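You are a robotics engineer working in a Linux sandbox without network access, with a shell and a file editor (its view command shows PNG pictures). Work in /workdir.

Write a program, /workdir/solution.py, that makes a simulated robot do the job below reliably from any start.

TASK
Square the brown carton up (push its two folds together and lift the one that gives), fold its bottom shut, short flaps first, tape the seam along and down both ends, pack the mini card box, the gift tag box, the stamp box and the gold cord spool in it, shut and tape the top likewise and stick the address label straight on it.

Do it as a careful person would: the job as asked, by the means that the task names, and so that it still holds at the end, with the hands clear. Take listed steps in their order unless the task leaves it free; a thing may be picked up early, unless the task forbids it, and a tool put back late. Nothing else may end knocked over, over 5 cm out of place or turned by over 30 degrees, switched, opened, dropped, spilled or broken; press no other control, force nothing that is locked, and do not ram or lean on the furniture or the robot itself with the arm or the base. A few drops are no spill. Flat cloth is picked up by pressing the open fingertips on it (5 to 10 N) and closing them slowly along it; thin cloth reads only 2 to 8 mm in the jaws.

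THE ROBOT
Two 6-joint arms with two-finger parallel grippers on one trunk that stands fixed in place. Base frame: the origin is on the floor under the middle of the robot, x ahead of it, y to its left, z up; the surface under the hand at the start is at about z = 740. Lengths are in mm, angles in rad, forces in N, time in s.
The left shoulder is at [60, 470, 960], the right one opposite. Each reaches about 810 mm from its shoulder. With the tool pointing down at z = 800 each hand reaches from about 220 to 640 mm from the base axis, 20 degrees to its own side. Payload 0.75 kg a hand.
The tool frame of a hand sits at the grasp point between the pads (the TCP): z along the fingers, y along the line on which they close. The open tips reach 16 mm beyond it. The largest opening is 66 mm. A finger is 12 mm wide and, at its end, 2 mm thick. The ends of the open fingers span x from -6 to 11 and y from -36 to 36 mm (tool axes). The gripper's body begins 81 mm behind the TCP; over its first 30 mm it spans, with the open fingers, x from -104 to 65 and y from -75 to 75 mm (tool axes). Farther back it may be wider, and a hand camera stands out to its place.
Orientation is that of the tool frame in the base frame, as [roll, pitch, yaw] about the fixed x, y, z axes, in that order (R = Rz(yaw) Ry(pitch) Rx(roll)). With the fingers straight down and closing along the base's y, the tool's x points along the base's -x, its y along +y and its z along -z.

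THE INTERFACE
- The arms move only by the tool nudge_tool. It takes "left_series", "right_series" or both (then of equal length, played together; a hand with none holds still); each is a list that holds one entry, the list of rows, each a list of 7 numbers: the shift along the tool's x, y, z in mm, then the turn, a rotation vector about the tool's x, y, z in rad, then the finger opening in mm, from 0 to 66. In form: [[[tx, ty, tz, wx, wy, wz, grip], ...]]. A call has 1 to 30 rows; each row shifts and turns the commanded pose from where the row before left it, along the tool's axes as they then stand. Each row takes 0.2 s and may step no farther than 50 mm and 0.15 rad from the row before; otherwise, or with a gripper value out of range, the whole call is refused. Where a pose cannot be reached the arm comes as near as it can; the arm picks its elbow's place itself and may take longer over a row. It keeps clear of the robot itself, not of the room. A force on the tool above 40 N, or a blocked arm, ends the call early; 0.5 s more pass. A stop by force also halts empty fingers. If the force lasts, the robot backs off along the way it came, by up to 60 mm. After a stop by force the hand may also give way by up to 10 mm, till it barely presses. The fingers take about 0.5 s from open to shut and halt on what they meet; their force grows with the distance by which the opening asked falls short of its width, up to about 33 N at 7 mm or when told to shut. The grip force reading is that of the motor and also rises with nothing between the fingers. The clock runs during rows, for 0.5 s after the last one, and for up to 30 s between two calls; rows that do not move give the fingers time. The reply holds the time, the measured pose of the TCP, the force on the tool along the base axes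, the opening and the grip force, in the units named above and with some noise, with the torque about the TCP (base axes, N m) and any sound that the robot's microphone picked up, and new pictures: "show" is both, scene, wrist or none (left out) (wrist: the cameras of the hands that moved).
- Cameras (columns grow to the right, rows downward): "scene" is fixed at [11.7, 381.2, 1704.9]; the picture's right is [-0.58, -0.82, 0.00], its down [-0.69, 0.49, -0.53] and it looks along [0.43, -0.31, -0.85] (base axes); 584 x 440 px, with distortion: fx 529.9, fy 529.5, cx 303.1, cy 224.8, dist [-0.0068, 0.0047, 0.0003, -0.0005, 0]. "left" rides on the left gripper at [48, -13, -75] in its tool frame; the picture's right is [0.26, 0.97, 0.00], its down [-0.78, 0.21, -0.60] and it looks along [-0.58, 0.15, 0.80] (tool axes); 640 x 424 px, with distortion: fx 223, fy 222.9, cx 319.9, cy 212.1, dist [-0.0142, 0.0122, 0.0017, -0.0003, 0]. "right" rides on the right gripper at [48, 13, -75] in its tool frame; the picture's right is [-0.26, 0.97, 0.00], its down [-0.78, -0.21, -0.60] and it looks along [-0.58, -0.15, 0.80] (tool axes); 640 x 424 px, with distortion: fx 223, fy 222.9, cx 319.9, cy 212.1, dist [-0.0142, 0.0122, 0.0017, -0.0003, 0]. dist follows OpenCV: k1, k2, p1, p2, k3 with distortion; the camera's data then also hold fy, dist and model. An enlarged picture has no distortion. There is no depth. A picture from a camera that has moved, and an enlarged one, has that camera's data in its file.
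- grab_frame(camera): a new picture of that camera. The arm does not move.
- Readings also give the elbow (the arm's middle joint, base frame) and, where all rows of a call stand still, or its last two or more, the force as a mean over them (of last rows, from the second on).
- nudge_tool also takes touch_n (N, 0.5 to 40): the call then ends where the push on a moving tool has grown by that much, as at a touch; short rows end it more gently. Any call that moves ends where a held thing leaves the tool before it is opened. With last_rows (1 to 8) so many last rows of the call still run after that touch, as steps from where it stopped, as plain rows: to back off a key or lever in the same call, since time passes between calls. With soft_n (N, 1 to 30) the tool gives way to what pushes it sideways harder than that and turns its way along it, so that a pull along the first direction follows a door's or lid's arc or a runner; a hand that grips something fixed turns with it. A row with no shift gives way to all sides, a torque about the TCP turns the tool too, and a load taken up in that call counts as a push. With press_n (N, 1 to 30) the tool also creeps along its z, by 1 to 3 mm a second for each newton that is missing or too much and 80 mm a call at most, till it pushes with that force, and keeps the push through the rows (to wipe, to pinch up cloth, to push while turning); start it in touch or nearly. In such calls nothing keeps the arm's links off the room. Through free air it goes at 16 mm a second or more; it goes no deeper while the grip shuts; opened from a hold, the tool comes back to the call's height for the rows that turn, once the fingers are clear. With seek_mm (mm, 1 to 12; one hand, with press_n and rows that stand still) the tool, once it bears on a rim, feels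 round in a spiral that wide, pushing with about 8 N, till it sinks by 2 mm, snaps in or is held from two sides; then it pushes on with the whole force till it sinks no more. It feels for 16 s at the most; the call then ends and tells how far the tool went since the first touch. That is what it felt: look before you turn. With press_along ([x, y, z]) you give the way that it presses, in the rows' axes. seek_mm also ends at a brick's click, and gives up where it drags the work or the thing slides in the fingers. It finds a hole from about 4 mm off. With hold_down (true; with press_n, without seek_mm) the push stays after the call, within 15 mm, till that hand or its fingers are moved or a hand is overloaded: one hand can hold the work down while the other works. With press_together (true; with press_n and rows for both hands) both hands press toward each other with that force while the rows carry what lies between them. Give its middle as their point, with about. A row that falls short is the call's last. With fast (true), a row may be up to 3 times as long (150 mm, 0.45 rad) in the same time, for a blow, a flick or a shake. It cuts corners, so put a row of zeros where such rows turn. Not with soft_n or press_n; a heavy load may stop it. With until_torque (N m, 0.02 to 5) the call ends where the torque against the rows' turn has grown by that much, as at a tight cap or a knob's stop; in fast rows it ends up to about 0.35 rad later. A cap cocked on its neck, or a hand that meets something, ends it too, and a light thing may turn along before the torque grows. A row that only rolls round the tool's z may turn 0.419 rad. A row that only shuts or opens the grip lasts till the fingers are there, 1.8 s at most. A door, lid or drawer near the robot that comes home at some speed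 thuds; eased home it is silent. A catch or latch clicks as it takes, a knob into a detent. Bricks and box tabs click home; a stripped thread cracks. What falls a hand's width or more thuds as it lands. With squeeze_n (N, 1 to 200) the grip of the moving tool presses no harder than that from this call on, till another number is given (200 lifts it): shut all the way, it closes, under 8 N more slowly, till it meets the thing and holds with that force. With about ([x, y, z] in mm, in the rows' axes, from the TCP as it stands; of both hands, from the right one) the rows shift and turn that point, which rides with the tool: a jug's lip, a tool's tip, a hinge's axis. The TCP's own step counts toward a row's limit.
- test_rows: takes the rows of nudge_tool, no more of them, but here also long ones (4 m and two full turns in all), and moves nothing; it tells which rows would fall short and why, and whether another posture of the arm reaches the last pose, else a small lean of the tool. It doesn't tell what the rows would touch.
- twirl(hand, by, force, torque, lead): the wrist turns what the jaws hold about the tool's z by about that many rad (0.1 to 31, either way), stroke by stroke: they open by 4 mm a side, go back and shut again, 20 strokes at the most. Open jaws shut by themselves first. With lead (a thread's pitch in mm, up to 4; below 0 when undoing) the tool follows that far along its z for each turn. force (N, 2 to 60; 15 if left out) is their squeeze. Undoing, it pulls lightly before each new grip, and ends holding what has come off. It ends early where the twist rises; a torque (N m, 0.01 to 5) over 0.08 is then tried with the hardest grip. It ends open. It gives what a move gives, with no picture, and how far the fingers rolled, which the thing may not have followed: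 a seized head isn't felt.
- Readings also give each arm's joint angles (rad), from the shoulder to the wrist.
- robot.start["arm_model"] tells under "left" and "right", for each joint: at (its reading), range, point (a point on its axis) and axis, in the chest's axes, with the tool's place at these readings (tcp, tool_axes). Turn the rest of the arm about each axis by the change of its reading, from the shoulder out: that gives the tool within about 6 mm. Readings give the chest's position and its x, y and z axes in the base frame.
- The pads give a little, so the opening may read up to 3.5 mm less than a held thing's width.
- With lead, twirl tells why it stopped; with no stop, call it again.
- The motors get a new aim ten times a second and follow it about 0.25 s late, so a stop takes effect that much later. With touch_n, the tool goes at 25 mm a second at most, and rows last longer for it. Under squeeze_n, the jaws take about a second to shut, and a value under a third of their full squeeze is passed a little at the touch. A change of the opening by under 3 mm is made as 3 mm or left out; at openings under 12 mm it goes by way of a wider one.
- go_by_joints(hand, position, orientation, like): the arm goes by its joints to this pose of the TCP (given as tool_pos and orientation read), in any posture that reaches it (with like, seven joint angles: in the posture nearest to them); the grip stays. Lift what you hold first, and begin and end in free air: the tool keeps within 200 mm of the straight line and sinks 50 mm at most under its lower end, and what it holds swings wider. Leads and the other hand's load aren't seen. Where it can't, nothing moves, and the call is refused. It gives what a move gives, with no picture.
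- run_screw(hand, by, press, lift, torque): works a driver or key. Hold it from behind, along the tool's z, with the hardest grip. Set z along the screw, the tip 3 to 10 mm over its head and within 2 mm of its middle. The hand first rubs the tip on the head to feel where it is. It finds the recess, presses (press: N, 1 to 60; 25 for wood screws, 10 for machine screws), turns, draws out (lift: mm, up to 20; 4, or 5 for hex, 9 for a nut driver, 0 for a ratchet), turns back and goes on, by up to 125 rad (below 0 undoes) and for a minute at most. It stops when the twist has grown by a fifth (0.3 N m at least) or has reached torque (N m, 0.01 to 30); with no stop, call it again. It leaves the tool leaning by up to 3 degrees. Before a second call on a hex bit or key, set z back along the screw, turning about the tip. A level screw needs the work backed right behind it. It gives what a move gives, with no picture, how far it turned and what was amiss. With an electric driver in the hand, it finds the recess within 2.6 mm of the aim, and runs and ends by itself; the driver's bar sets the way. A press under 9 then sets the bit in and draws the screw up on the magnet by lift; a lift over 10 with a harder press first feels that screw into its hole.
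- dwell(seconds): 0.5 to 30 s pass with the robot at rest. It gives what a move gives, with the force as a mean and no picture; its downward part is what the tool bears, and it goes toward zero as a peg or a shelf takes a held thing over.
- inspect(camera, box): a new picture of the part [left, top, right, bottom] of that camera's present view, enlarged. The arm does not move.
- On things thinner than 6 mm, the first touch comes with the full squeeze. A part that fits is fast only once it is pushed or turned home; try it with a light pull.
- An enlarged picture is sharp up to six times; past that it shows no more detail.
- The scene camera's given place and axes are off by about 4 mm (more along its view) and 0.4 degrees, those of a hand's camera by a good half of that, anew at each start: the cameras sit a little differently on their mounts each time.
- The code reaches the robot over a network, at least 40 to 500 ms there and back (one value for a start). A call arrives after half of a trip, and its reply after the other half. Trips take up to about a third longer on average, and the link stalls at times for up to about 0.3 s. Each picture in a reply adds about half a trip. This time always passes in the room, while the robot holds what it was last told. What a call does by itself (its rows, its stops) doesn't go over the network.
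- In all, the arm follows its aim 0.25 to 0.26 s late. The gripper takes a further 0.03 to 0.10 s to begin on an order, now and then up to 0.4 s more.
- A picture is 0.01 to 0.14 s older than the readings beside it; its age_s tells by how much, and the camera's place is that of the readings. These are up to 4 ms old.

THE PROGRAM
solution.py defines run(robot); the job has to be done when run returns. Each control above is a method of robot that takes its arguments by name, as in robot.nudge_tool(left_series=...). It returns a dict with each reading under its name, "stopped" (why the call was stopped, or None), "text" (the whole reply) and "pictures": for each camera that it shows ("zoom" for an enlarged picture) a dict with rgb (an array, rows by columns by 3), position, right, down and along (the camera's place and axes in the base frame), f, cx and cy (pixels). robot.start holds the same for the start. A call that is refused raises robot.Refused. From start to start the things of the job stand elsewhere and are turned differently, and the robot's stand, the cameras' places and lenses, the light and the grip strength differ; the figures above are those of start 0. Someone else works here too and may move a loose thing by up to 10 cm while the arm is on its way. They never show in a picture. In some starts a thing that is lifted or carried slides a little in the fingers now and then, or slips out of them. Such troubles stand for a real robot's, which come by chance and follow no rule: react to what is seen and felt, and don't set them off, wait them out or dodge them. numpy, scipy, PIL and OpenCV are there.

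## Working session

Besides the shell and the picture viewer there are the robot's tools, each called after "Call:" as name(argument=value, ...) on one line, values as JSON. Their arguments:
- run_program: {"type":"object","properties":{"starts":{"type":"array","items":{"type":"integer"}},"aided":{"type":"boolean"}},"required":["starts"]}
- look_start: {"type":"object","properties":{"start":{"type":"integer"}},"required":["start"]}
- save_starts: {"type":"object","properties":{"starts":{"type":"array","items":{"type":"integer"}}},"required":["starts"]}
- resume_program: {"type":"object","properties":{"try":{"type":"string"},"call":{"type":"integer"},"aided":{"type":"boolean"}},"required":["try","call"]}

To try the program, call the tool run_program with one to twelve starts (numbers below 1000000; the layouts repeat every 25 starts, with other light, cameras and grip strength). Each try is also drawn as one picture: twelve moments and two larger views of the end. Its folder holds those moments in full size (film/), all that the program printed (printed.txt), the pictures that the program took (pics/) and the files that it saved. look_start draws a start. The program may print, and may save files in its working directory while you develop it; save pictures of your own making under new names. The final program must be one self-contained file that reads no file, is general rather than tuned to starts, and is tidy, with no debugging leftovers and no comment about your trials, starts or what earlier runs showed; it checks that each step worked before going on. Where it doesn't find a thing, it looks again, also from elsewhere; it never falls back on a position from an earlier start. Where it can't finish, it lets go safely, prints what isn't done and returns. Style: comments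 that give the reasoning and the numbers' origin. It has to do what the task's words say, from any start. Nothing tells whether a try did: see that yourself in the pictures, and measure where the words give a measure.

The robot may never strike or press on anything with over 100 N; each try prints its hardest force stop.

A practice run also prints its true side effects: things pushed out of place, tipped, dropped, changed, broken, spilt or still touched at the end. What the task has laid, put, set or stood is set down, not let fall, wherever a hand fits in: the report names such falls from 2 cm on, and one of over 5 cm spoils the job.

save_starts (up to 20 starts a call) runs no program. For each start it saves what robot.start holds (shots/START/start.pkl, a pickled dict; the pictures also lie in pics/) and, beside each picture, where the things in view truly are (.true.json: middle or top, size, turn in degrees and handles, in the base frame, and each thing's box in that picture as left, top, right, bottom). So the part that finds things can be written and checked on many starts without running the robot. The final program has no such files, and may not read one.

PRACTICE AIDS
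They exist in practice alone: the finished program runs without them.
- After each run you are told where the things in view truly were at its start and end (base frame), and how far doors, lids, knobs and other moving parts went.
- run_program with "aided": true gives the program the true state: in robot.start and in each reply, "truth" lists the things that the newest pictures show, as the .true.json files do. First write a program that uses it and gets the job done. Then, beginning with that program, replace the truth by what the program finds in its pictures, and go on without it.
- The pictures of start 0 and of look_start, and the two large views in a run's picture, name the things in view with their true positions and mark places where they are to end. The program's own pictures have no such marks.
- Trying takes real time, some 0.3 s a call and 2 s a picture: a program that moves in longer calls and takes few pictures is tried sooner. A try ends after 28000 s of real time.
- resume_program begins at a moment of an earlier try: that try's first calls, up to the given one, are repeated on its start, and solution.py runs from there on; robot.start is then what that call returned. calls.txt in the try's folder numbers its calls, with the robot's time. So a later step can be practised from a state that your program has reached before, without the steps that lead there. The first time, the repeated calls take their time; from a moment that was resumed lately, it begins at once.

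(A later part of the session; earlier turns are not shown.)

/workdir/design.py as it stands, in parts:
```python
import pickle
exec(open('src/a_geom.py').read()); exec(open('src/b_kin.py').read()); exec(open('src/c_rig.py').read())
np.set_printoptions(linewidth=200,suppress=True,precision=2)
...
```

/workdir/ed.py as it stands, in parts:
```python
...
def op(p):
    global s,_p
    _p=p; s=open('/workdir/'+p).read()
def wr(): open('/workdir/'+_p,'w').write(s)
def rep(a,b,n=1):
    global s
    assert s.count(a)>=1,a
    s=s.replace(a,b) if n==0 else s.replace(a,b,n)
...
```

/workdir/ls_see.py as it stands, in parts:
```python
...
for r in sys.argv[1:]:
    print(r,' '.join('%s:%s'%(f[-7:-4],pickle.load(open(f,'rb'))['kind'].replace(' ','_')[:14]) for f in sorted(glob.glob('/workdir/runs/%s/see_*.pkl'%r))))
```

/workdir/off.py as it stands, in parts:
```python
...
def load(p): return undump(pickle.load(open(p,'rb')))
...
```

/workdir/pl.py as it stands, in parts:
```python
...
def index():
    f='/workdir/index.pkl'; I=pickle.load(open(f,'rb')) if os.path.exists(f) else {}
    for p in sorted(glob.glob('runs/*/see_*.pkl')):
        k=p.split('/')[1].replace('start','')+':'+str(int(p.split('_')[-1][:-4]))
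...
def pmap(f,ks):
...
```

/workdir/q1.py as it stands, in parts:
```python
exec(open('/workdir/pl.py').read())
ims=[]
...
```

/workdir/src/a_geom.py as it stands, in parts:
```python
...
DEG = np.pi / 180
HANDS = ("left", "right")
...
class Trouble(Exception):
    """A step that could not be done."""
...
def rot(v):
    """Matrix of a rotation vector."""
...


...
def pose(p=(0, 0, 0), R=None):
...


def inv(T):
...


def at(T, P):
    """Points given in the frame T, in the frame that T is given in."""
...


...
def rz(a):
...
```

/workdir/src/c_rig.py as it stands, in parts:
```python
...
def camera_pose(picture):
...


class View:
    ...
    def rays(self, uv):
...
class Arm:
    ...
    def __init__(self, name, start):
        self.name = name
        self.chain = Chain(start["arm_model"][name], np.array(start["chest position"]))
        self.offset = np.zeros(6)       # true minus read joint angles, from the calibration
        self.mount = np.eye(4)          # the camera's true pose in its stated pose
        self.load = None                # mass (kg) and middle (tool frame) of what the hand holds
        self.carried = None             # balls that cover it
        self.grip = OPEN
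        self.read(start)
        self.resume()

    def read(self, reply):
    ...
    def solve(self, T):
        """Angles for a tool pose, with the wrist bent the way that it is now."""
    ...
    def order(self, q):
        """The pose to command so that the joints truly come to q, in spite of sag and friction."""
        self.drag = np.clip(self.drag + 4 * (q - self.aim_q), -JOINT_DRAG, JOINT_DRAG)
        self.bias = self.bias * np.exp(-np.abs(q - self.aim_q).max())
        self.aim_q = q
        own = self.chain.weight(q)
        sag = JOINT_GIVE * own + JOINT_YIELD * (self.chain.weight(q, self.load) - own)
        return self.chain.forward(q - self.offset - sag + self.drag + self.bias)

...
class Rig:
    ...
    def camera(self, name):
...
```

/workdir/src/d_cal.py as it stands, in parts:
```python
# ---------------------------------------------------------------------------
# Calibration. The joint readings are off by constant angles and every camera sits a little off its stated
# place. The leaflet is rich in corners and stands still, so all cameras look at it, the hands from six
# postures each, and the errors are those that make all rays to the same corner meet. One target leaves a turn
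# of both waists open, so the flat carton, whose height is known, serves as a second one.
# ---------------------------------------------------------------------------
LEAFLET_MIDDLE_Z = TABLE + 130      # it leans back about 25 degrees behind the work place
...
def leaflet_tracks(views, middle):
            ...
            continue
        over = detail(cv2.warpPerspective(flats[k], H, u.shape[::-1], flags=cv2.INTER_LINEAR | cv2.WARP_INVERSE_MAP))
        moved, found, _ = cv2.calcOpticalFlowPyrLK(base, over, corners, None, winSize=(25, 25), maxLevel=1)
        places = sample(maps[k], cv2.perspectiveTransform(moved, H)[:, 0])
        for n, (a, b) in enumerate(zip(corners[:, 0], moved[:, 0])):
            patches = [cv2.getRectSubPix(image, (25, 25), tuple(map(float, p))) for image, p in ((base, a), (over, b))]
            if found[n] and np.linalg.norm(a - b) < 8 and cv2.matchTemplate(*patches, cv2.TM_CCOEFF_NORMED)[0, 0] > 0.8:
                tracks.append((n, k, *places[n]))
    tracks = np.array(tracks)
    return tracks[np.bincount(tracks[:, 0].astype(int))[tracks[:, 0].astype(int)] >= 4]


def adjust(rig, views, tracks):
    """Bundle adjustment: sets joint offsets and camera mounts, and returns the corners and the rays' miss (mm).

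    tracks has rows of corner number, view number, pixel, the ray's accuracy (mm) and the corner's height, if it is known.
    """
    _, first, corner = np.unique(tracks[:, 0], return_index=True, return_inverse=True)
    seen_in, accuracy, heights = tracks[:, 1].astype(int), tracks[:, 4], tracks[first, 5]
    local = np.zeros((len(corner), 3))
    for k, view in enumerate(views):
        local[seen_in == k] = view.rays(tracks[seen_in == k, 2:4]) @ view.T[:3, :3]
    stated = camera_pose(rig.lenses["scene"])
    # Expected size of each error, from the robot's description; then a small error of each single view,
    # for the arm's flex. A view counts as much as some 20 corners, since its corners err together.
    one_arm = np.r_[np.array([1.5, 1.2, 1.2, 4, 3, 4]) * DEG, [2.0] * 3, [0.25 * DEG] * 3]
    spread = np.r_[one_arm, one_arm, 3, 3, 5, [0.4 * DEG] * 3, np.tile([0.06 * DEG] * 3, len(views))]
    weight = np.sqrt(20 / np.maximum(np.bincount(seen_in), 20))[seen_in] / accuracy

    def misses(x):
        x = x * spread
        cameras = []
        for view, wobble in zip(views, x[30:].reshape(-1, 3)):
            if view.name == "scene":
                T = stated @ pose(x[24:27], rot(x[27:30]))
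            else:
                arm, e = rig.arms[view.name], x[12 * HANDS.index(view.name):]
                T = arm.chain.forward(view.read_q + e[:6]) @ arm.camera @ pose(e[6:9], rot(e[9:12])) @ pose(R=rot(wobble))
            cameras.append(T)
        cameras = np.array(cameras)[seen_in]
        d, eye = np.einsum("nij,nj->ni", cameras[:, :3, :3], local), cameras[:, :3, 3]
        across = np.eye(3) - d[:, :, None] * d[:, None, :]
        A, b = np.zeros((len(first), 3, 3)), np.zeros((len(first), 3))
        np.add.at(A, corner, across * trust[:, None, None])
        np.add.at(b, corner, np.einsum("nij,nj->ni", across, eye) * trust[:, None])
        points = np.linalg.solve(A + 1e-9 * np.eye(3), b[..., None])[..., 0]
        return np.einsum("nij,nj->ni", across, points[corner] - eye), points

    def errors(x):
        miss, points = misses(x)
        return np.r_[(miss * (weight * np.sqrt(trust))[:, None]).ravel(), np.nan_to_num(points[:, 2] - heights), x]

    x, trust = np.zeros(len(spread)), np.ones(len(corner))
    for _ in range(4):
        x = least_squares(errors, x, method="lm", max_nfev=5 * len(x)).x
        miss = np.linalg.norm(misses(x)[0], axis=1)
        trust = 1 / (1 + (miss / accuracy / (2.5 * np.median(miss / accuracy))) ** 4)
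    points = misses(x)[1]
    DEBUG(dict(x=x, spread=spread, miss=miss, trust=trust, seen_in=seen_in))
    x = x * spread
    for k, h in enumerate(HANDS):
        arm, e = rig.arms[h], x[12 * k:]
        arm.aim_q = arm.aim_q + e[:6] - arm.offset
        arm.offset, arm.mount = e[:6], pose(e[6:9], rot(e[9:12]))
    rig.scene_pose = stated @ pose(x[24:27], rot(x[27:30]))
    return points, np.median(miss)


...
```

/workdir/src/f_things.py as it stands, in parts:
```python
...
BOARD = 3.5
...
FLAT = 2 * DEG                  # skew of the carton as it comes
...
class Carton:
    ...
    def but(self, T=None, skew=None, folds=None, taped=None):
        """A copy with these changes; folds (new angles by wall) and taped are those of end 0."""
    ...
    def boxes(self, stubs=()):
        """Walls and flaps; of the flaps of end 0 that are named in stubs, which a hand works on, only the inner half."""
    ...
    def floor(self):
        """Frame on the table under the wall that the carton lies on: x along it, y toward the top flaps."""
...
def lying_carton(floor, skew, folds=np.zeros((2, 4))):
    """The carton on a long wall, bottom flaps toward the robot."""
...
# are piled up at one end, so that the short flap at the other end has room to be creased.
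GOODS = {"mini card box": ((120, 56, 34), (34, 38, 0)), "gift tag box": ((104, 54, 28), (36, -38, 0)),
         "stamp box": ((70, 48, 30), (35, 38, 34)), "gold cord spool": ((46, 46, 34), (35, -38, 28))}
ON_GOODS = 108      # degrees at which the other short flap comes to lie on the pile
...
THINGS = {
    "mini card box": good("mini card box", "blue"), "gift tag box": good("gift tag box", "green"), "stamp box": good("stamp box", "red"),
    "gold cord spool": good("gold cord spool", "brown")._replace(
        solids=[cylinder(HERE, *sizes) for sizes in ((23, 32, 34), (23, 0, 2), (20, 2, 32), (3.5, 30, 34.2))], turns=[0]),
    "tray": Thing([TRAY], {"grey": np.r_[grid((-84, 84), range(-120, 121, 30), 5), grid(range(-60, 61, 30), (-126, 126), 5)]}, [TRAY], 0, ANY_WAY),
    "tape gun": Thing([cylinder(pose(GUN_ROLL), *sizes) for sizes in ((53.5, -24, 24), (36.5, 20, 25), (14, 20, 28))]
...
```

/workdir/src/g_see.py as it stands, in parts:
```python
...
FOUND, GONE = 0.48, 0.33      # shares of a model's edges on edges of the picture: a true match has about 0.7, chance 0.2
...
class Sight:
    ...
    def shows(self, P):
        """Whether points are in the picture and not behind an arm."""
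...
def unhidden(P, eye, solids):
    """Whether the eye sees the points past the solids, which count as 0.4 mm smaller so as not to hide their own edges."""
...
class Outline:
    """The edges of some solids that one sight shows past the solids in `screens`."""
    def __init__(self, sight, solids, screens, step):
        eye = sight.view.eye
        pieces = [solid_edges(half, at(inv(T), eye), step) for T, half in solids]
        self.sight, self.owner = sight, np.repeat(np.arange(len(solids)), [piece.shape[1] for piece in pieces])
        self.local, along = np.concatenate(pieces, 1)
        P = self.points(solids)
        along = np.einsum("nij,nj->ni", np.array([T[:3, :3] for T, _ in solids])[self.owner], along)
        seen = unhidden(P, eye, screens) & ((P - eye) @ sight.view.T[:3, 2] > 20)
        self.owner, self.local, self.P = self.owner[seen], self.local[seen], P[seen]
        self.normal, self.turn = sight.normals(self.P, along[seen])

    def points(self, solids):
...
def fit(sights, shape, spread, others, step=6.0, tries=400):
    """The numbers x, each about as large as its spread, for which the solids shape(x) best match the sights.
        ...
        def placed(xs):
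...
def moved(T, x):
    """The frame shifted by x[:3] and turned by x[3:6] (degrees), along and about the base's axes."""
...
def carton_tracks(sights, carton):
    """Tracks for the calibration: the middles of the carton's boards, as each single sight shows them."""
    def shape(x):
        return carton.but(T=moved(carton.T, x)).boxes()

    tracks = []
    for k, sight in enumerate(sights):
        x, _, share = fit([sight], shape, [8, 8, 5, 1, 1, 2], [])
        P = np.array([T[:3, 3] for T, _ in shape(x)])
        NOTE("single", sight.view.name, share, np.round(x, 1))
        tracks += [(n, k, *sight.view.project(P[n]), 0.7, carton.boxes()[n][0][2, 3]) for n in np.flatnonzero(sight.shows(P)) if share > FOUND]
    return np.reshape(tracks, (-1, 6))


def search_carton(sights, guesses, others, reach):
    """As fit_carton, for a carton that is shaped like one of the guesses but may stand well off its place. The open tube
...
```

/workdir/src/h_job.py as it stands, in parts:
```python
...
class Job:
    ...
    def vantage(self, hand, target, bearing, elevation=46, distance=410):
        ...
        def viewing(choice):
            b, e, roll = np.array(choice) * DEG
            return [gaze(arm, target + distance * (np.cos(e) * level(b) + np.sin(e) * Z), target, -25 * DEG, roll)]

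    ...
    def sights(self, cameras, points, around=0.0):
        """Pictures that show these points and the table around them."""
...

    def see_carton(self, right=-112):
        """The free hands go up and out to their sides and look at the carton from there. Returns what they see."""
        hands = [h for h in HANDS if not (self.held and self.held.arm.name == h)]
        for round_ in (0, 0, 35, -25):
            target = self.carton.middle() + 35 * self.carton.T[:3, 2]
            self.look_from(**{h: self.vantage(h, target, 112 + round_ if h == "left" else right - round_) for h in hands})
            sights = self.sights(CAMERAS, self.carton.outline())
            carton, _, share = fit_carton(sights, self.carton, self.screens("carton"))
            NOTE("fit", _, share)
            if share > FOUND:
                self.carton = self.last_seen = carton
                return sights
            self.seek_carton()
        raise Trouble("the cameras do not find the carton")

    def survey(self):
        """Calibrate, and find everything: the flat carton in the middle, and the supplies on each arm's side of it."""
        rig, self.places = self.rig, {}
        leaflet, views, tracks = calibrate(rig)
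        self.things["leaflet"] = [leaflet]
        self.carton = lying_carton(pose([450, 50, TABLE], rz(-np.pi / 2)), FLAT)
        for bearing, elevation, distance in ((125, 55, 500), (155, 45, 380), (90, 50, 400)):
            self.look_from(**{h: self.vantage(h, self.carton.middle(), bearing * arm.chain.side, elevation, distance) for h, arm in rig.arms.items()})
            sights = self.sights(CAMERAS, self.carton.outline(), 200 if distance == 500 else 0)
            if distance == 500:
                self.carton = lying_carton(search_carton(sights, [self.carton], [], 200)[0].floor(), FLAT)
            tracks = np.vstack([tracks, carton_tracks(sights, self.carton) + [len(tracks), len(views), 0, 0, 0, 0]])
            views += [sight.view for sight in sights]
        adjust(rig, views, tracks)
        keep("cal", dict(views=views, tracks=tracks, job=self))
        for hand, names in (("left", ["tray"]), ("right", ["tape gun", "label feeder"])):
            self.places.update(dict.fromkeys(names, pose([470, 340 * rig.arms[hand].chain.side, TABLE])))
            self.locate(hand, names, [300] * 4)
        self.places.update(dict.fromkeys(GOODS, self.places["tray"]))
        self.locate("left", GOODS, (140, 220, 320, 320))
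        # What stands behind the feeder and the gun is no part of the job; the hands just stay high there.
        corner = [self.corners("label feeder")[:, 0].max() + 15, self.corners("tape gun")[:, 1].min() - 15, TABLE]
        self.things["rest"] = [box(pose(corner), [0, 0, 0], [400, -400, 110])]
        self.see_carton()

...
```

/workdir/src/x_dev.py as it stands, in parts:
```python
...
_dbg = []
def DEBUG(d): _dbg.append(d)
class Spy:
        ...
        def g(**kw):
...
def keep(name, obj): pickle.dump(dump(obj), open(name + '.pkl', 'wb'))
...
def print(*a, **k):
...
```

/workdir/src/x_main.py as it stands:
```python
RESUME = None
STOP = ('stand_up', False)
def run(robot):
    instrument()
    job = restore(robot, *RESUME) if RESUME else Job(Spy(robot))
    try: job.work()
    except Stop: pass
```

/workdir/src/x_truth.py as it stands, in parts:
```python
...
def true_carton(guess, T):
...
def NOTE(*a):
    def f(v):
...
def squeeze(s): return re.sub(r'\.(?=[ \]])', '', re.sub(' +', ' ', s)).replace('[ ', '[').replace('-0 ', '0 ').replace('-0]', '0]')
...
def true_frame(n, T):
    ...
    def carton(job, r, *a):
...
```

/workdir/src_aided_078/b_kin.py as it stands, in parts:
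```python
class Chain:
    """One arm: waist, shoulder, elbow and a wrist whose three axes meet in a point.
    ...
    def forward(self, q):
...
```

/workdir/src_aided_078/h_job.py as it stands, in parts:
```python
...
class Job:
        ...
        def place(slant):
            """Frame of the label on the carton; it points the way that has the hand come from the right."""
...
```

View /workdir/v/a.png

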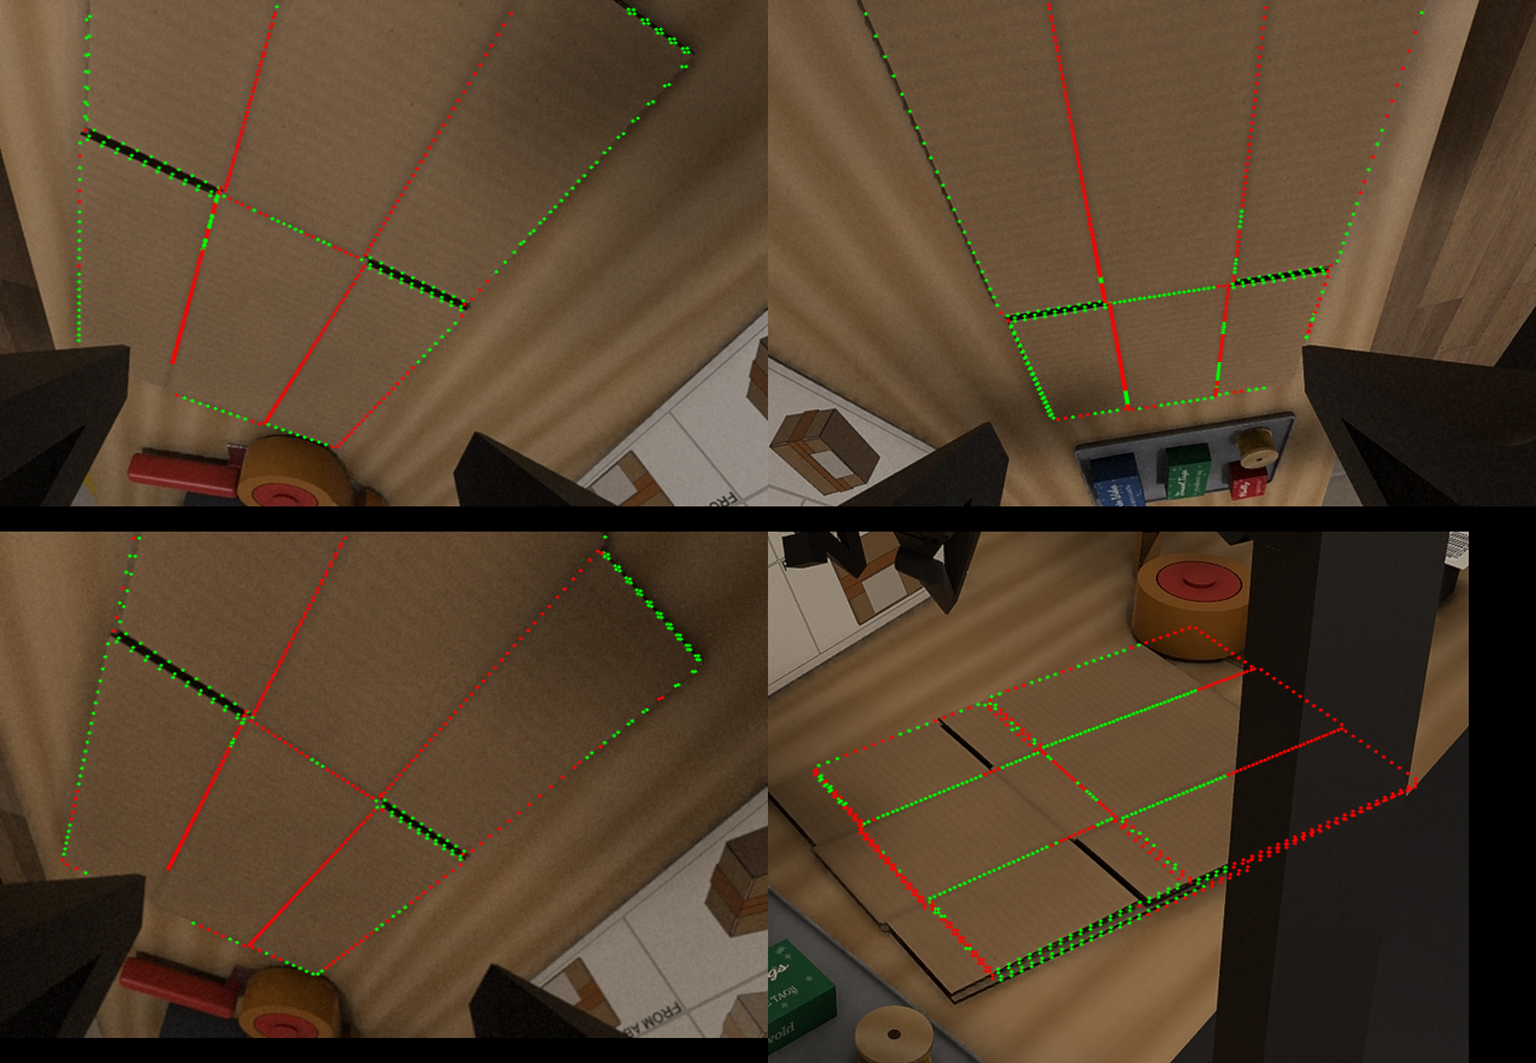

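```bash
cd /workdir; cat > /tmp/e.py <<'E'
exec(open('/workdir/ed.py').read())
op('src/d_cal.py')
rep('''    tracks = np.array(tracks)
''','''    tracks = np.array(tracks)
    counts = np.bincount(tracks[:, 1].astype(int))[tracks[:, 1].astype(int)]
    tracks = tracks[counts > 0.35 * np.median(counts)]      # the leaflet repeats its drawings, so a few corners may match wrongly
''')
rep('''    seen_in, accuracy, heights = tracks[:, 1].astype(int), tracks[:, 4], tracks[first, 5]
''','''    seen_in, accuracy = tracks[:, 1].astype(int), tracks[:, 4]
    heights, known = np.nan_to_num(tracks[first, 5]), np.isfinite(tracks[first, 5])
''')
rep('''        A, b = np.zeros((len(first), 3, 3)), np.zeros((len(first), 3))
''','''        A, b = known[:, None, None] * np.outer(Z, Z), heights[:, None] * Z
''')
rep("np.nan_to_num(points[:, 2] - heights), x]","known * (points[:, 2] - heights) / accuracy[first], x]")
wr()
op('src/g_see.py')
rep('''        seen = unhidden(P, eye, screens) & ((P - eye) @ sight.view.T[:3, 2] > 20)
''','''        seen = unhidden(P, eye, screens) & ((P - eye) @ sight.view.T[:3, 2] > 20)
        # Where one board goes on from another, no edge shows.
        seen &= sum((np.abs(at(inv(T), P)) < half + 0.5).all(1) for T, half in solids if half[0] == BOARD / 2) < 2
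''')
wr()
op('src/h_job.py')
rep("target, -25 * DEG, roll)","target, -17 * DEG, roll)")
wr()
E
python3 /tmp/e.py
cat > q2.py <<'E'
exec(open('/workdir/pl.py').read())
import io,contextlib
def repose(v,rig):
    v.T=rig.scene_pose if v.name=='scene' else (lambda a:a.chain.forward(v.read_q+a.offset)@a.camera@a.mount)(rig.arms[v.name])
def recs(run): return [load(p) for p in sorted(glob.glob('runs/%s/see_*.pkl'%run))]
def S_of(d,rig):
    for v in d['views']: repose(v,rig)
    for h in HANDS: d['job'].rig.arms[h].offset=rig.arms[h].offset
    return sights(d)
def report(R,rig):
    out=''
    for d in R:
        if d['kind']=='locate':
            S=S_of(d,rig)[:1]
            for n in (['tape gun','label feeder'] if S[0].view.name=='right' else ['mini card box','stamp box']):
                G=true_frame(n,d['truth'])
                if G is not None:
                    x,_,sh=fit(S,lambda x:placed(moved(G,x),THINGS[n].solids),[6,6,.1,.1,.1,2],[]); out+=' %s%s'%(n[:2],np.round(x[:2]))
        if d['kind']=='see_carton':
            t=true_carton(d['job'].carton,d['truth'])[0]; out+=' |'
            for s in S_of(d,rig):
                x,_,sh=fit([s],lambda x:t.but(T=moved(t.T,x)).boxes(),[6,6,.1 if s.view.name=='scene' else 5,.3,.3,1],[]); out+=' %s%s%.1f'%(s.view.name[0],np.round(x[:3]),sh)
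    print(squeeze(out))
def one(run):
  with contextlib.redirect_stdout(io.StringIO()) as f:
    d=load('runs/%s/cal.pkl'%run); rig=d['job'].rig; views=d['views'][:14]; tr=d['tracks']; tr=tr[tr[:,1]<14]
    n=np.bincount(tr[:,1].astype(int))[tr[:,1].astype(int)]; tr=tr[n>.35*np.median(n)]
    R=recs(run); k=max(i for i,r in enumerate(R) if r['kind']=='survey'); sv,R=R[k-2:k+1],R[k+1:]; R=[r for r in R if r['kind']=='locate'][1:]+[r for r in R if r['kind']=='see_carton'][::2]
    adjust(rig,views,tr); print(run); report(R,rig)
    for r in sv:
        S=S_of(r,rig); tr=np.vstack([tr,carton_tracks(S,d['job'].carton)+[len(tr),len(views),0,0,0,0]]); views=views+[s.view for s in S]
    t=time.time(); adjust(rig,views,tr); g=_dbg[-1]; print('t %.0f'%(time.time()-t),np.round(g['x'][:30],1),'miss',np.round([np.median(g['miss'][g['seen_in']==k]) if (g['seen_in']==k).any() else 0 for k in range(14,len(views))],1)); report(R,rig)
  return f.getvalue()
for o in pmap(one,sys.argv[1:]): print(squeeze(o))
E
python3 q2.py 082_start28 082_start45 082_start53 082_start58
```

```text
082_start28
 la[-6 -8] mi[9 -13] st[7 -9] | l[-2 -7 7]0.8 r[-2 -8 7]0.6 s[1 -3 0]0.7 | l[-1 -6 8]0.7 r[-1 -7 6]0.8 s[-2 -3 0]0.7
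 single left 0.65 [-0.5 1.8 10.4 0.8 -2.3 0 ]
 single right 0.68 [1.7 -0.1 7.9 -0.4 -1.9 -1.3]
 single scene 0.66 [-1.2 -5.6 11.5 -0.2 0.2 0 ]
 single left 0.70 [-1.6 0.2 6.9 0.2 -0.7 -0.4]
 single right 0.75 [-0.2 0.1 6.7 -0.2 -0.8 -0.7]
 single scene 0.82 [-0.8 -4.7 10.6 -0.2 -0.1 -0.3]
 single left 0.69 [0.9 1.4 8.4 0.1 -0.2 -0.6]
 single right 0.80 [-0.6 1.3 7.2 -0.1 -0.2 0 ]
 single scene 0.77 [-0.6 -3.9 9.6 -0.3 -0.1 -0.3]
t 5 [-0.7 0.4 -0.7 0 -0.4 0.1 -0.6 -1 1.6 0.5 0.7 0.6 -0.6 0 -0.2 -0.2 1 -0.2 1.3 0.1 0.8 0.3 -0.8 -0.8 -4.7 1.9 -0.4 -0.5 2.1 1.7] miss [0.3 0.4 0.7 0.3 0.3 0.3 0.3 0.3 0.3]
 la[-7 -8] mi[7 -11] st[7 -8] | l[-1 -6 3]0.8 r[0 -9 3]0.7 s[3 -8 0]0.7 | l[0 -6 4]0.7 r[1 -9 2]0.8 s[1 -8 0]0.7

082_start45
 ta[1 1] la[-2 0] mi[0 -2] st[-1 -2] | l[-3 1 4]0.8 r[-2 0 3]0.8 s[0 -1 0]0.8 | l[-2 1 4]0.9 r[-3 0 3]0.8 s[-1 0 0]0.8
 single left 0.79 [-0.8 0.5 5.3 0.2 -0.3 -0.3]
 single right 0.83 [-0.1 0.8 4.1 0 0.2 -0.2]
 single scene 0.69 [-1.4 4.9 4.8 0.2 -0.2 -0.2]
 single left 0.83 [-1 1 3.3 0.1 -0.3 -0.1]
 single right 0.83 [-0.8 1.1 2 -0.2 -0.7 -0.6]
 single scene 0.83 [-1.1 4.5 4.9 0.1 -0.2 -0.4]
 single left 0.80 [-0.8 2 3.7 0.3 0 -0.3]
 single right 0.79 [-1.2 1.9 3.2 -0.4 -0.1 -0.5]
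 single scene 0.75 [0.6 1.8 2.5 -0.4 -0.3 -0.2]
t 9 [0.6 0.2 -0.5 -0.6 0.4 -0.5 1.6 -1.2 -0.2 0 -0.1 -0.3 0.2 0.1 -0.4 -0.2 0.3 0.2 1 -1 -2 0.6 0.1 0 1.8 -1.5 0.8 -0.1 0.1 -0.9] miss [0.2 0.2 0.2 0.2 0.2 0.2 0.3 0.2 1.1]
 ta[0 0] la[-2 -1] mi[-1 -1] st[-2 -2] | l[-3 1 3]0.8 r[-2 -1 1]0.8 s[-1 -1 0]0.8 | l[-2 1 2]0.9 r[-3 -1 1]0.8 s[-2 0 0]0.8

082_start53
 ta[-2 -7] la[-8 -5] mi[9 -11] st[7 -8] | l[0 -6 7]0.8 r[-1 -6 5]0.6 s[1 -2 0]0.7
 single left 0.70 [1.2 0.6 7.5 0.8 -1.9 -0.2]
 single right 0.71 [0.1 -0.4 5.3 -0.2 -1.4 -0.7]
 single scene 0.62 [-0.3 -1.2 6.1 0.2 0.4 0.2]
 single left 0.69 [-0.3 0.8 6.7 0.1 -0.6 -0.2]
 single right 0.74 [-1.7 0.7 4.4 -0.2 -0.5 -0.5]
 single scene 0.80 [-0.9 -5.5 11.2 -0.2 -0.1 -0.2]
 single left 0.73 [1.9 1.5 8 0.1 -0.1 -0.3]
 single right 0.74 [-1.3 1.8 4.9 -0.3 -0.3 0.1]
 single scene 0.74 [-0.5 -3.9 9.7 0 -0.1 -0.2]
t 5 [-0.8 0.2 -0.6 0 -0.4 0.1 -0.3 -0.5 0.4 -0.1 -0.2 -0.1 -0.6 -0.1 -0.1 -0.1 1 -0.2 0.3 -1.8 -2.8 1 -1.3 -1 -4.8 1.3 -3.1 0 1.6 2.1] miss [0.2 0.3 0.9 0.2 0.2 0.2 0.3 0.3 0.2]
 ta[-3 -11] la[-9 -7] mi[6 -12] st[7 -8] | l[0 -7 3]0.8 r[0 -10 3]0.6 s[3 -8 0]0.7

082_start58
 ta[-1 -1] la[-5 0] mi[0 -1] st[-1 -1] | l[-3 1 5]0.8 r[-3 -2 4]0.7 s[0 -3 0]0.8 | l[-4 0 4]0.9 r[-4 -1 3]0.8 s[-1 -4 0]0.7
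 single left 0.42 [-1.1 1.6 5 0 -0.5 0 ]
 single right 0.75 [-0.6 -1.9 4.2 -0.4 -0.8 -0.4]
 single scene 0.71 [-0.8 1.2 3.8 -0.2 -0.3 0.2]
 single left 0.68 [-1.7 0.5 4.3 0 -0.3 0.1]
 single right 0.87 [-1.4 -0.9 3.1 -0.3 -0.4 0 ]
 single scene 0.77 [-2.1 2.7 5.2 0 -0.4 0.2]
 single left 0.66 [0.2 1.8 5.7 0.1 -0.2 0.1]
 single right 0.74 [-0.5 0.1 4 -0.5 -0.1 0.1]
 single scene 0.68 [-2.3 2.9 5.5 0 -0.4 0.3]
t 4 [-0.1 0 -0.1 0 0.1 -0.8 -0.8 -0.2 0.3 -0.4 -0.7 -0.5 -0.3 -0.1 -0.3 0.2 0.7 0.1 1.4 0 -1.1 0.3 -0.1 -0.3 -1.7 0.4 0.9 0.6 0.3 0.9] miss [0 0.4 0.5 0.3 0.2 0.2 0.3 0.4 0.2]
 ta[-1 -3] la[-6 -1] mi[-1 -1] st[-1 -1] | l[-3 1 4]0.8 r[-2 -3 3]0.7 s[-1 -1 0]0.8 | l[-4 0 2]0.9 r[-3 -2 1]0.8 s[-2 -2 0]0.7
```

```bash
cd /workdir; cat > q3.py <<'E'
src=open('/workdir/q2.py').read(); exec(src[:src.index('def one')])
def adj(rig,views,tracks,extra):
    _, first, corner = np.unique(tracks[:, 0], return_index=True, return_inverse=True)
    seen_in, accuracy = tracks[:, 1].astype(int), tracks[:, 4]
    heights, known = np.nan_to_num(tracks[first, 5]), np.isfinite(tracks[first, 5])
    local = np.zeros((len(corner), 3))
    for k, view in enumerate(views): local[seen_in == k] = view.rays(tracks[seen_in == k, 2:4]) @ view.T[:3, :3]
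    stated = camera_pose(rig.lenses["scene"])
    one_arm = np.r_[np.array([1.5, 1.2, 1.2, 4, 3, 4]) * DEG, [2.0] * 3, [0.25 * DEG] * 3]
    spread = np.r_[one_arm, one_arm, 3, 3, 5, [0.4 * DEG] * 3, extra, np.tile([0.06 * DEG] * 3, len(views))]
    weight = np.sqrt(20 / np.maximum(np.bincount(seen_in), 20))[seen_in] / accuracy
    tq=[None if v.name=='scene' else rig.arms[v.name].chain.weight(v.read_q) for v in views]
    def misses(x):
        x = x * spread; cameras = []; B=pose(x[30:33],rot(x[33:36]*DEG))
        for view, wobble,t in zip(views, x[42:].reshape(-1, 3),tq):
            if view.name == "scene": T = stated @ pose(x[24:27], rot(x[27:30]))
            else:
                arm, e = rig.arms[view.name], x[12 * HANDS.index(view.name):]
                T = B@arm.chain.forward(view.read_q + e[:6]+t*x[36:42]*DEG) @ arm.camera @ pose(e[6:9], rot(e[9:12])) @ pose(R=rot(wobble))
            cameras.append(T)
        cameras = np.array(cameras)[seen_in]
        d, eye = np.einsum("nij,nj->ni", cameras[:, :3, :3], local), cameras[:, :3, 3]
        across = np.eye(3) - d[:, :, None] * d[:, None, :]
        A, b = known[:, None, None] * np.outer(Z, Z), heights[:, None] * Z
        np.add.at(A, corner, across * trust[:, None, None]); np.add.at(b, corner, np.einsum("nij,nj->ni", across, eye) * trust[:, None])
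        points = np.linalg.solve(A + 1e-9 * np.eye(3), b[..., None])[..., 0]
        return np.einsum("nij,nj->ni", across, points[corner] - eye), points
    def errors(x):
        miss, points = misses(x)
        return np.r_[(miss * (weight * np.sqrt(trust))[:, None]).ravel(), known * (points[:, 2] - heights) / accuracy[first], x]
    x, trust = np.zeros(len(spread)), _dbg[-1]['trust']
    r=least_squares(errors, x, method="lm", max_nfev=8 * len(x)); x=r.x; sd=np.sqrt(np.diag(np.linalg.inv(r.jac.T@r.jac)))
    on=np.array(extra)>1e-5
    print('cost %.0f prior %.0f wobble %.0f'%(2*r.cost,(x[:30]**2).sum(),(x[42:]**2).sum()),np.round((x*spread)[30:42][on],2),'+-',np.round((sd*spread)[30:42][on],2))
def one(run):
  with contextlib.redirect_stdout(io.StringIO()):
    d=load('runs/%s/cal.pkl'%run); rig=d['job'].rig; views=d['views'][:14]; tr=d['tracks']; tr=tr[tr[:,1]<14]
    n=np.bincount(tr[:,1].astype(int))[tr[:,1].astype(int)]; tr=tr[n>.35*np.median(n)]
    R=recs(run); k=max(i for i,r in enumerate(R) if r['kind']=='survey'); sv=R[k-2:k+1]
    adjust(rig,views,tr)
    for r in sv:
        S=S_of(r,rig); tr=np.vstack([tr,carton_tracks(S,d['job'].carton)+[len(tr),len(views),0,0,0,0]]); views=views+[s.view for s in S]
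    adjust(rig,views,tr)
  with contextlib.redirect_stdout(io.StringIO()) as f:
    print(run); o=1e-6
    for e in ([o]*12,[o]*5+[1]+[o]*6,[o,o,4,o,o,1]+[o]*6,[o,o,4,1,1,1]+[o]*6,[o]*5+[1]+[o,.1,.2,.5,.5,o]): adj(rig,views,tr,e)
  return f.getvalue()
for o in pmap(one,sys.argv[1:]): print(squeeze(o))
E
python3 q3.py 082_start28 082_start45 082_start53 082_start58
```

```text
082_start28
cost 297 prior 44 wobble 103 [] +- []
cost 263 prior 13 wobble 103 [1.12] +- [0.19]
cost 177 prior 17 wobble 35 [-5.23 1.33] +- [0.56 0.19]
cost 159 prior 15 wobble 31 [-1.82 -0.06 0.47 0.77] +- [1 0.09 0.11 0.24]
cost 171 prior 16 wobble 32 [1.09 0.01 0 0.36 0.12] +- [0.19 0.01 0.05 0.04 0.05]

082_start45
cost 157 prior 19 wobble 73 [] +- []
cost 157 prior 19 wobble 73 [-0.2] +- [0.24]
cost 143 prior 18 wobble 67 [-2.01 -0.24] +- [0.55 0.24]
cost 142 prior 16 wobble 68 [-1.84 -0.09 0.03 -0.21] +- [0.94 0.08 0.11 0.29]
cost 146 prior 18 wobble 66 [-0.19 0.01 0.04 0.08 0.08] +- [0.24 0.01 0.05 0.04 0.05]

082_start53
cost 265 prior 59 wobble 79 [] +- []
cost 221 prior 24 wobble 77 [1.11] +- [0.17]
cost 157 prior 20 wobble 34 [-4.54 1.3 ] +- [0.57 0.17]
cost 147 prior 22 wobble 32 [-1.78 -0.06 0.38 0.81] +- [1.03 0.08 0.12 0.23]
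cost 144 prior 19 wobble 22 [1.05 0.01 -0.06 0.32 0.11] +- [0.17 0.01 0.05 0.04 0.05]

082_start58
cost 201 prior 12 wobble 69 [] +- []
cost 197 prior 9 wobble 69 [0.41] +- [0.22]
cost 172 prior 9 wobble 58 [-2.53 0.36] +- [0.51 0.22]
cost 166 prior 8 wobble 59 [-1.43 0.16 0.18 0.57] +- [0.9 0.08 0.11 0.26]
cost 182 prior 8 wobble 60 [0.43 0.01 0.02 0.14 0.06] +- [0.22 0.01 0.05 0.04 0.05]
```

```bash
cd /workdir; cat > /tmp/e.py <<'E'
exec(open('/workdir/ed.py').read())
op('src/d_cal.py')
rep('''# Calibration. The joint readings are off by constant angles and every camera sits a little off its stated
# place. The leaflet is rich in corners and stands still, so all cameras look at it, the hands from six
# postures each, and the errors are those that make all rays to the same corner meet. One target leaves a turn
# of both waists open, so the flat carton, whose height is known, serves as a second one.
''','''# Calibration. The joint readings are off by constant angles, and the trunk and every camera sit a little off their
# stated places. The leaflet is rich in corners and stands still, so all cameras look at it, the hands from six
# postures each, and the errors are those that make all rays to the same corner meet. The flat carton serves as a
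# second target, which ties the arms to the table's height.
''')
rep('''    # Expected size of each error, from the robot's description; then a small error of each single view,
    # for the arm's flex. A view counts as much as some 20 corners, since its corners err together.''','''    # Expected size of each error: arms, scene camera, the trunk's height and turn, and a little for each single view,
    # for the arm's flex. A view counts as much as some 20 corners, since its corners err together.''')
rep("[0.4 * DEG] * 3, np.tile","[0.4 * DEG] * 3, 4, 1 * DEG, np.tile")
rep('''        cameras = []
        for view, wobble in zip(views, x[30:].reshape(-1, 3)):''','''        cameras, trunk = [], pose(x[30] * Z, rz(x[31]))
        for view, wobble in zip(views, x[32:].reshape(-1, 3)):''')
rep("T = arm.chain.forward(view.read_q + e[:6]) @ arm.camera @ pose(e[6:9], rot(e[9:12])) @ pose(R=rot(wobble))","T = trunk @ arm.stated.forward(view.read_q + e[:6]) @ arm.camera @ pose(e[6:9], rot(e[9:12] + wobble))")
rep('''        arm.aim_q = arm.aim_q + e[:6] - arm.offset
        arm.offset, arm.mount = e[:6], pose(e[6:9], rot(e[9:12]))
''','''        offset = e[:6] + [x[31], 0, 0, 0, 0, 0]
        arm.aim_q, arm.offset, arm.mount = arm.aim_q + offset - arm.offset, offset, pose(e[6:9], rot(e[9:12]))
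        arm.chain.shoulder = rz(x[31]) @ arm.stated.shoulder + x[30] * Z
''')
rep('''    DEBUG(dict(x=x, spread=spread, miss=miss, trust=trust, seen_in=seen_in))
''','''    NOTE("adjusted", x[:32] @ x[:32], x[32:] @ x[32:], np.round(x[30:32] * [4, 1], 1))
''')
wr()
op('src/c_rig.py')
rep('''        self.chain = Chain(start["arm_model"][name], np.array(start["chest position"]))
''','''        self.stated = Chain(start["arm_model"][name], np.array(start["chest position"]))
        self.chain = copy.copy(self.stated)     # with the shoulder where it truly is
''')
rep("return self.chain.forward(q - self.offset - sag","return self.stated.forward(q - self.offset - sag")
wr()
op('src/h_job.py')
rep('''            if distance == 500:
                self.carton = lying_carton(search_carton(sights, [self.carton], [], 200)[0].floor(), FLAT)
''','''            carton, _, share = search_carton(sights, [self.carton], [], reach)
            if share < FOUND:
                raise Trouble("the cameras do not find the carton")
            self.carton = lying_carton(carton.floor(), FLAT)
''')
rep("for bearing, elevation, distance in ((125, 55, 500), (155, 45, 380), (90, 50, 400)):","for bearing, elevation, distance, reach in ((125, 55, 500, 200), (155, 45, 380, 20), (90, 50, 400, 20)):")
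rep("200 if distance == 500 else 0)","reach)")
rep('''        keep("cal", dict(views=views, tracks=tracks, job=self))
''','')
wr()
op('src/g_see.py')
rep('''        NOTE("single", sight.view.name, share, np.round(x, 1))
''','')
wr()
E
python3 /tmp/e.py; cp src/main_std.txt src/x_main.py; sh b.sh; python3 -c "import solution"
```

```text
(no output)
```

Call:
run_program(starts=[28,45], aided=true)

```text
start 28: the program ran to its end; ended at 1566 s after 861 calls; force stops 0; side effects: none; picture: runs/083_start28/film.png
truly, at the start (base frame, mm): brown carton middle [494.0, 77.0, 742.0], turned -98.0 degrees; mini card box middle [605.0, 332.0, 761.0], turned -96.0 degrees; brown carton inside top [449.0, 83.0, 823.0], turned -98.0 degrees; gift tag box middle [515.0, 339.0, 758.0], turned -101.0 degrees; stamp box middle [435.0, 399.0, 759.0], turned -94.0 degrees; gold cord spool middle [421.0, 305.0, 761.0], turned 82.0 degrees; address label middle [456.0, -461.0, 815.0], turned -95.0 degrees; brown carton back bottom flap middle [381.0, -69.0, 751.0], turned to 0.0 degrees (shut 90.0, open 0.0); brown carton left bottom flap middle [411.0, 119.0, 748.0], turned to 0.0 degrees (shut 90.0, open 0.0); goods tray middle [516.0, 344.0, 745.0], turned -98.0 degrees; brown carton right bottom flap middle [380.0, -99.0, 745.0], turned to -0.0 degrees (shut 90.0, open 0.0); brown carton front bottom flap middle [403.0, 90.0, 742.0], turned to 0.0 degrees (shut 90.0, open 0.0); brown carton left wall middle [498.0, 107.0, 748.0], turned to 2.0 degrees (shut 90.0, open 0.0); brown carton back wall middle [471.0, -81.0, 751.0], turned to 178.0 degrees (shut 90.0, open 0.0); brown carton right wall middle [467.0, -111.0, 745.0], turned to 2.0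 degrees (shut 90.0, open 0.0); brown carton left top flap middle [584.0, 95.0, 748.0], turned to 0.0 degrees (shut 90.0, open 0.0)
truly, at the end (base frame, mm): brown carton middle [363.0, 175.0, 792.0], turned -38.0 degrees; address label middle [456.0, -461.0, 815.0], turned -95.0 degrees; brown carton left top flap middle [260.0, 154.0, 839.0], turned to 90.0 degrees (shut 90.0, open 0.0); brown carton back top flap middle [292.0, 75.0, 843.0], turned to 90.3 degrees (shut 90.0, open 0.0); brown carton front top flap middle [338.0, 143.0, 843.0], turned to 90.3 degrees (shut 90.0, open 0.0); brown carton right top flap middle [370.0, 64.0, 837.0], turned to 93.1 degrees (shut 90.0, open 0.0); brown carton left wall middle [227.0, 178.0, 792.0], turned to 87.7 degrees (shut 90.0, open 0.0); brown carton back wall middle [267.0, 43.0, 792.0], turned to 92.3 degrees (shut 90.0, open 0.0); brown carton right wall middle [403.0, 40.0, 792.0], turned to 87.7 degrees (shut 90.0, open 0.0); brown carton back bottom flap middle [292.0, 75.0, 742.0], turned to 90.0 degrees (shut 90.0, open 0.0); brown carton right bottom flap middle [370.0, 64.0, 745.0], turned to 89.7 degrees (shut 90.0, open 0.0); goods tray middle [516.0, 344.0, 745.0], turned -98.0 degrees
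truly, parts that move: brown carton back bottom flap turns from 90 (shut) to 0 (open) degrees: 0 at the start, -41.7 to 90.4 on the way, 90 at the end; brown carton left bottom flap turns from 90 (shut) to 0 (open) degrees: 0 at the start, 0 to 151.6 on the way, 89.7 at the end; brown carton right bottom flap turns from 90 (shut) to 0 (open) degrees: -0 at the start, -0.1 to 154.2 on the way, 89.7 at the end; brown carton front bottom flap turns from 90 (shut) to 0 (open) degrees: 0 at the start, -47.1 to 90.3 on the way, 90 at the end; brown carton left wall turns from 90 (shut) to 0 (open) degrees: 2 at the start, 2 to 135 on the way, 87.7 at the end; brown carton back wall turns from 90 (shut) to 0 (open) degrees: 178 at the start, 45 to 178 on the way, 92.3 at the end; brown carton right wall turns from 90 (shut) to 0 (open) degrees: 2 at the start, 2 to 135 on the way, 87.7 at the end; brown carton left top flap turns from 90 (shut) to 0 (open) degrees: 0 at the start, 0 to 109.9 on the way, 90 at the end
Trouble: the tape does not cover the seam and both ends.
Trouble: the right hand has no room to take up the tape gun.
Trouble: the right hand has no room to take up the tape gun.
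Trouble: the tape did not run off in one piece.
Trouble: the right hand has no room to take up the tape gun.
Trouble: the right hand has no room to take up the tape gun.
Not done: shut and tape the top, stick the label on.

start 45: the program ran to its end; ended at 1625 s after 893 calls; force stops 1, the hardest at 40 N; side effects: none; picture: runs/083_start45/film.png
truly, at the start (base frame, mm): brown carton middle [432.0, 30.0, 742.0], turned -90.0 degrees; mini card box middle [505.0, 285.0, 761.0], turned -86.0 degrees; brown carton inside top [387.0, 30.0, 823.0], turned -90.0 degrees; gift tag box middle [416.0, 277.0, 758.0], turned -91.0 degrees; stamp box middle [326.0, 322.0, 759.0], turned -84.0 degrees; gold cord spool middle [329.0, 227.0, 761.0], turned 92.0 degrees; address label middle [346.0, -517.0, 815.0], turned -98.0 degrees; brown carton back bottom flap middle [340.0, -129.0, 751.0], turned to 0.0 degrees (shut 90.0, open 0.0); brown carton front bottom flap middle [341.0, 30.0, 742.0], turned to 0.0 degrees (shut 90.0, open 0.0); brown carton left bottom flap middle [345.0, 60.0, 748.0], turned to 0.0 degrees (shut 90.0, open 0.0); brown carton back wall middle [431.0, -130.0, 751.0], turned to 178.0 degrees (shut 90.0, open 0.0); goods tray middle [415.0, 282.0, 745.0], turned -88.0 degrees; brown carton left wall middle [432.0, 60.0, 748.0], turned to 2.0 degrees (shut 90.0, open 0.0); brown carton back top flap middle [522.0, -131.0, 751.0], turned to 0.0 degrees (shut 90.0, open 0.0); brown carton left top flap middle [520.0, 59.0, 748.0], turned to 0.0 degrees (shut 90.0, open 0.0); brown carton front top flap middle [523.0, 29.0, 742.0], turned to 0.0 degrees (shut 90.0, open 0.0)
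truly, at the end (base frame, mm): brown carton middle [324.0, 190.0, 792.0], turned -16.0 degrees; address label middle [346.0, -517.0, 815.0], turned -98.0 degrees; brown carton back top flap middle [295.0, 70.0, 843.0], turned to 90.2 degrees (shut 90.0, open 0.0); brown carton front top flap middle [312.0, 151.0, 843.0], turned to 90.1 degrees (shut 90.0, open 0.0); brown carton left top flap middle [236.0, 132.0, 839.0], turned to 89.9 degrees (shut 90.0, open 0.0); brown carton back wall middle [283.0, 31.0, 792.0], turned to 92.4 degrees (shut 90.0, open 0.0); brown carton right top flap middle [371.0, 89.0, 837.0], turned to 93.4 degrees (shut 90.0, open 0.0); brown carton left wall middle [196.0, 142.0, 792.0], turned to 87.6 degrees (shut 90.0, open 0.0); brown carton right wall middle [411.0, 79.0, 792.0], turned to 87.6 degrees (shut 90.0, open 0.0); brown carton front bottom flap middle [312.0, 151.0, 742.0], turned to 90.0 degrees (shut 90.0, open 0.0); goods tray middle [414.0, 301.0, 745.0], turned -95.0 degrees; red tape gun middle [427.0, -306.0, 769.0], turned -2.0 degrees
truly, parts that move: brown carton back bottom flap turns from 90 (shut) to 0 (open) degrees: 0 at the start, -42.4 to 90.4 on the way, 90 at the end; brown carton front bottom flap turns from 90 (shut) to 0 (open) degrees: 0 at the start, -46.9 to 90.3 on the way, 90 at the end; brown carton left bottom flap turns from 90 (shut) to 0 (open) degrees: 0 at the start, 0 to 151.7 on the way, 89.7 at the end; brown carton back wall turns from 90 (shut) to 0 (open) degrees: 178 at the start, 45 to 178 on the way, 92.4 at the end; brown carton left wall turns from 90 (shut) to 0 (open) degrees: 2 at the start, 2 to 135 on the way, 87.6 at the end; brown carton back top flap turns from 90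 (shut) to 0 (open) degrees: 0 at the start, -47.1 to 90.4 on the way, 90.2 at the end; brown carton left top flap turns from 90 (shut) to 0 (open) degrees: 0 at the start, 0 to 109.9 on the way, 89.9 at the end; brown carton front top flap turns from 90 (shut) to 0 (open) degrees: 0 at the start, -41.2 to 90.3 on the way, 90.1 at the end
Trouble: an arm met something that it should not have.
Trouble: the tape did not run off in one piece.
Trouble: the tape did not run off in one piece.
Trouble: the tape did not run off in one piece.
Trouble: the long flaps do not shut.
Trouble: the long flaps do not shut.
Not done: shut and tape the top, stick the label on.
```

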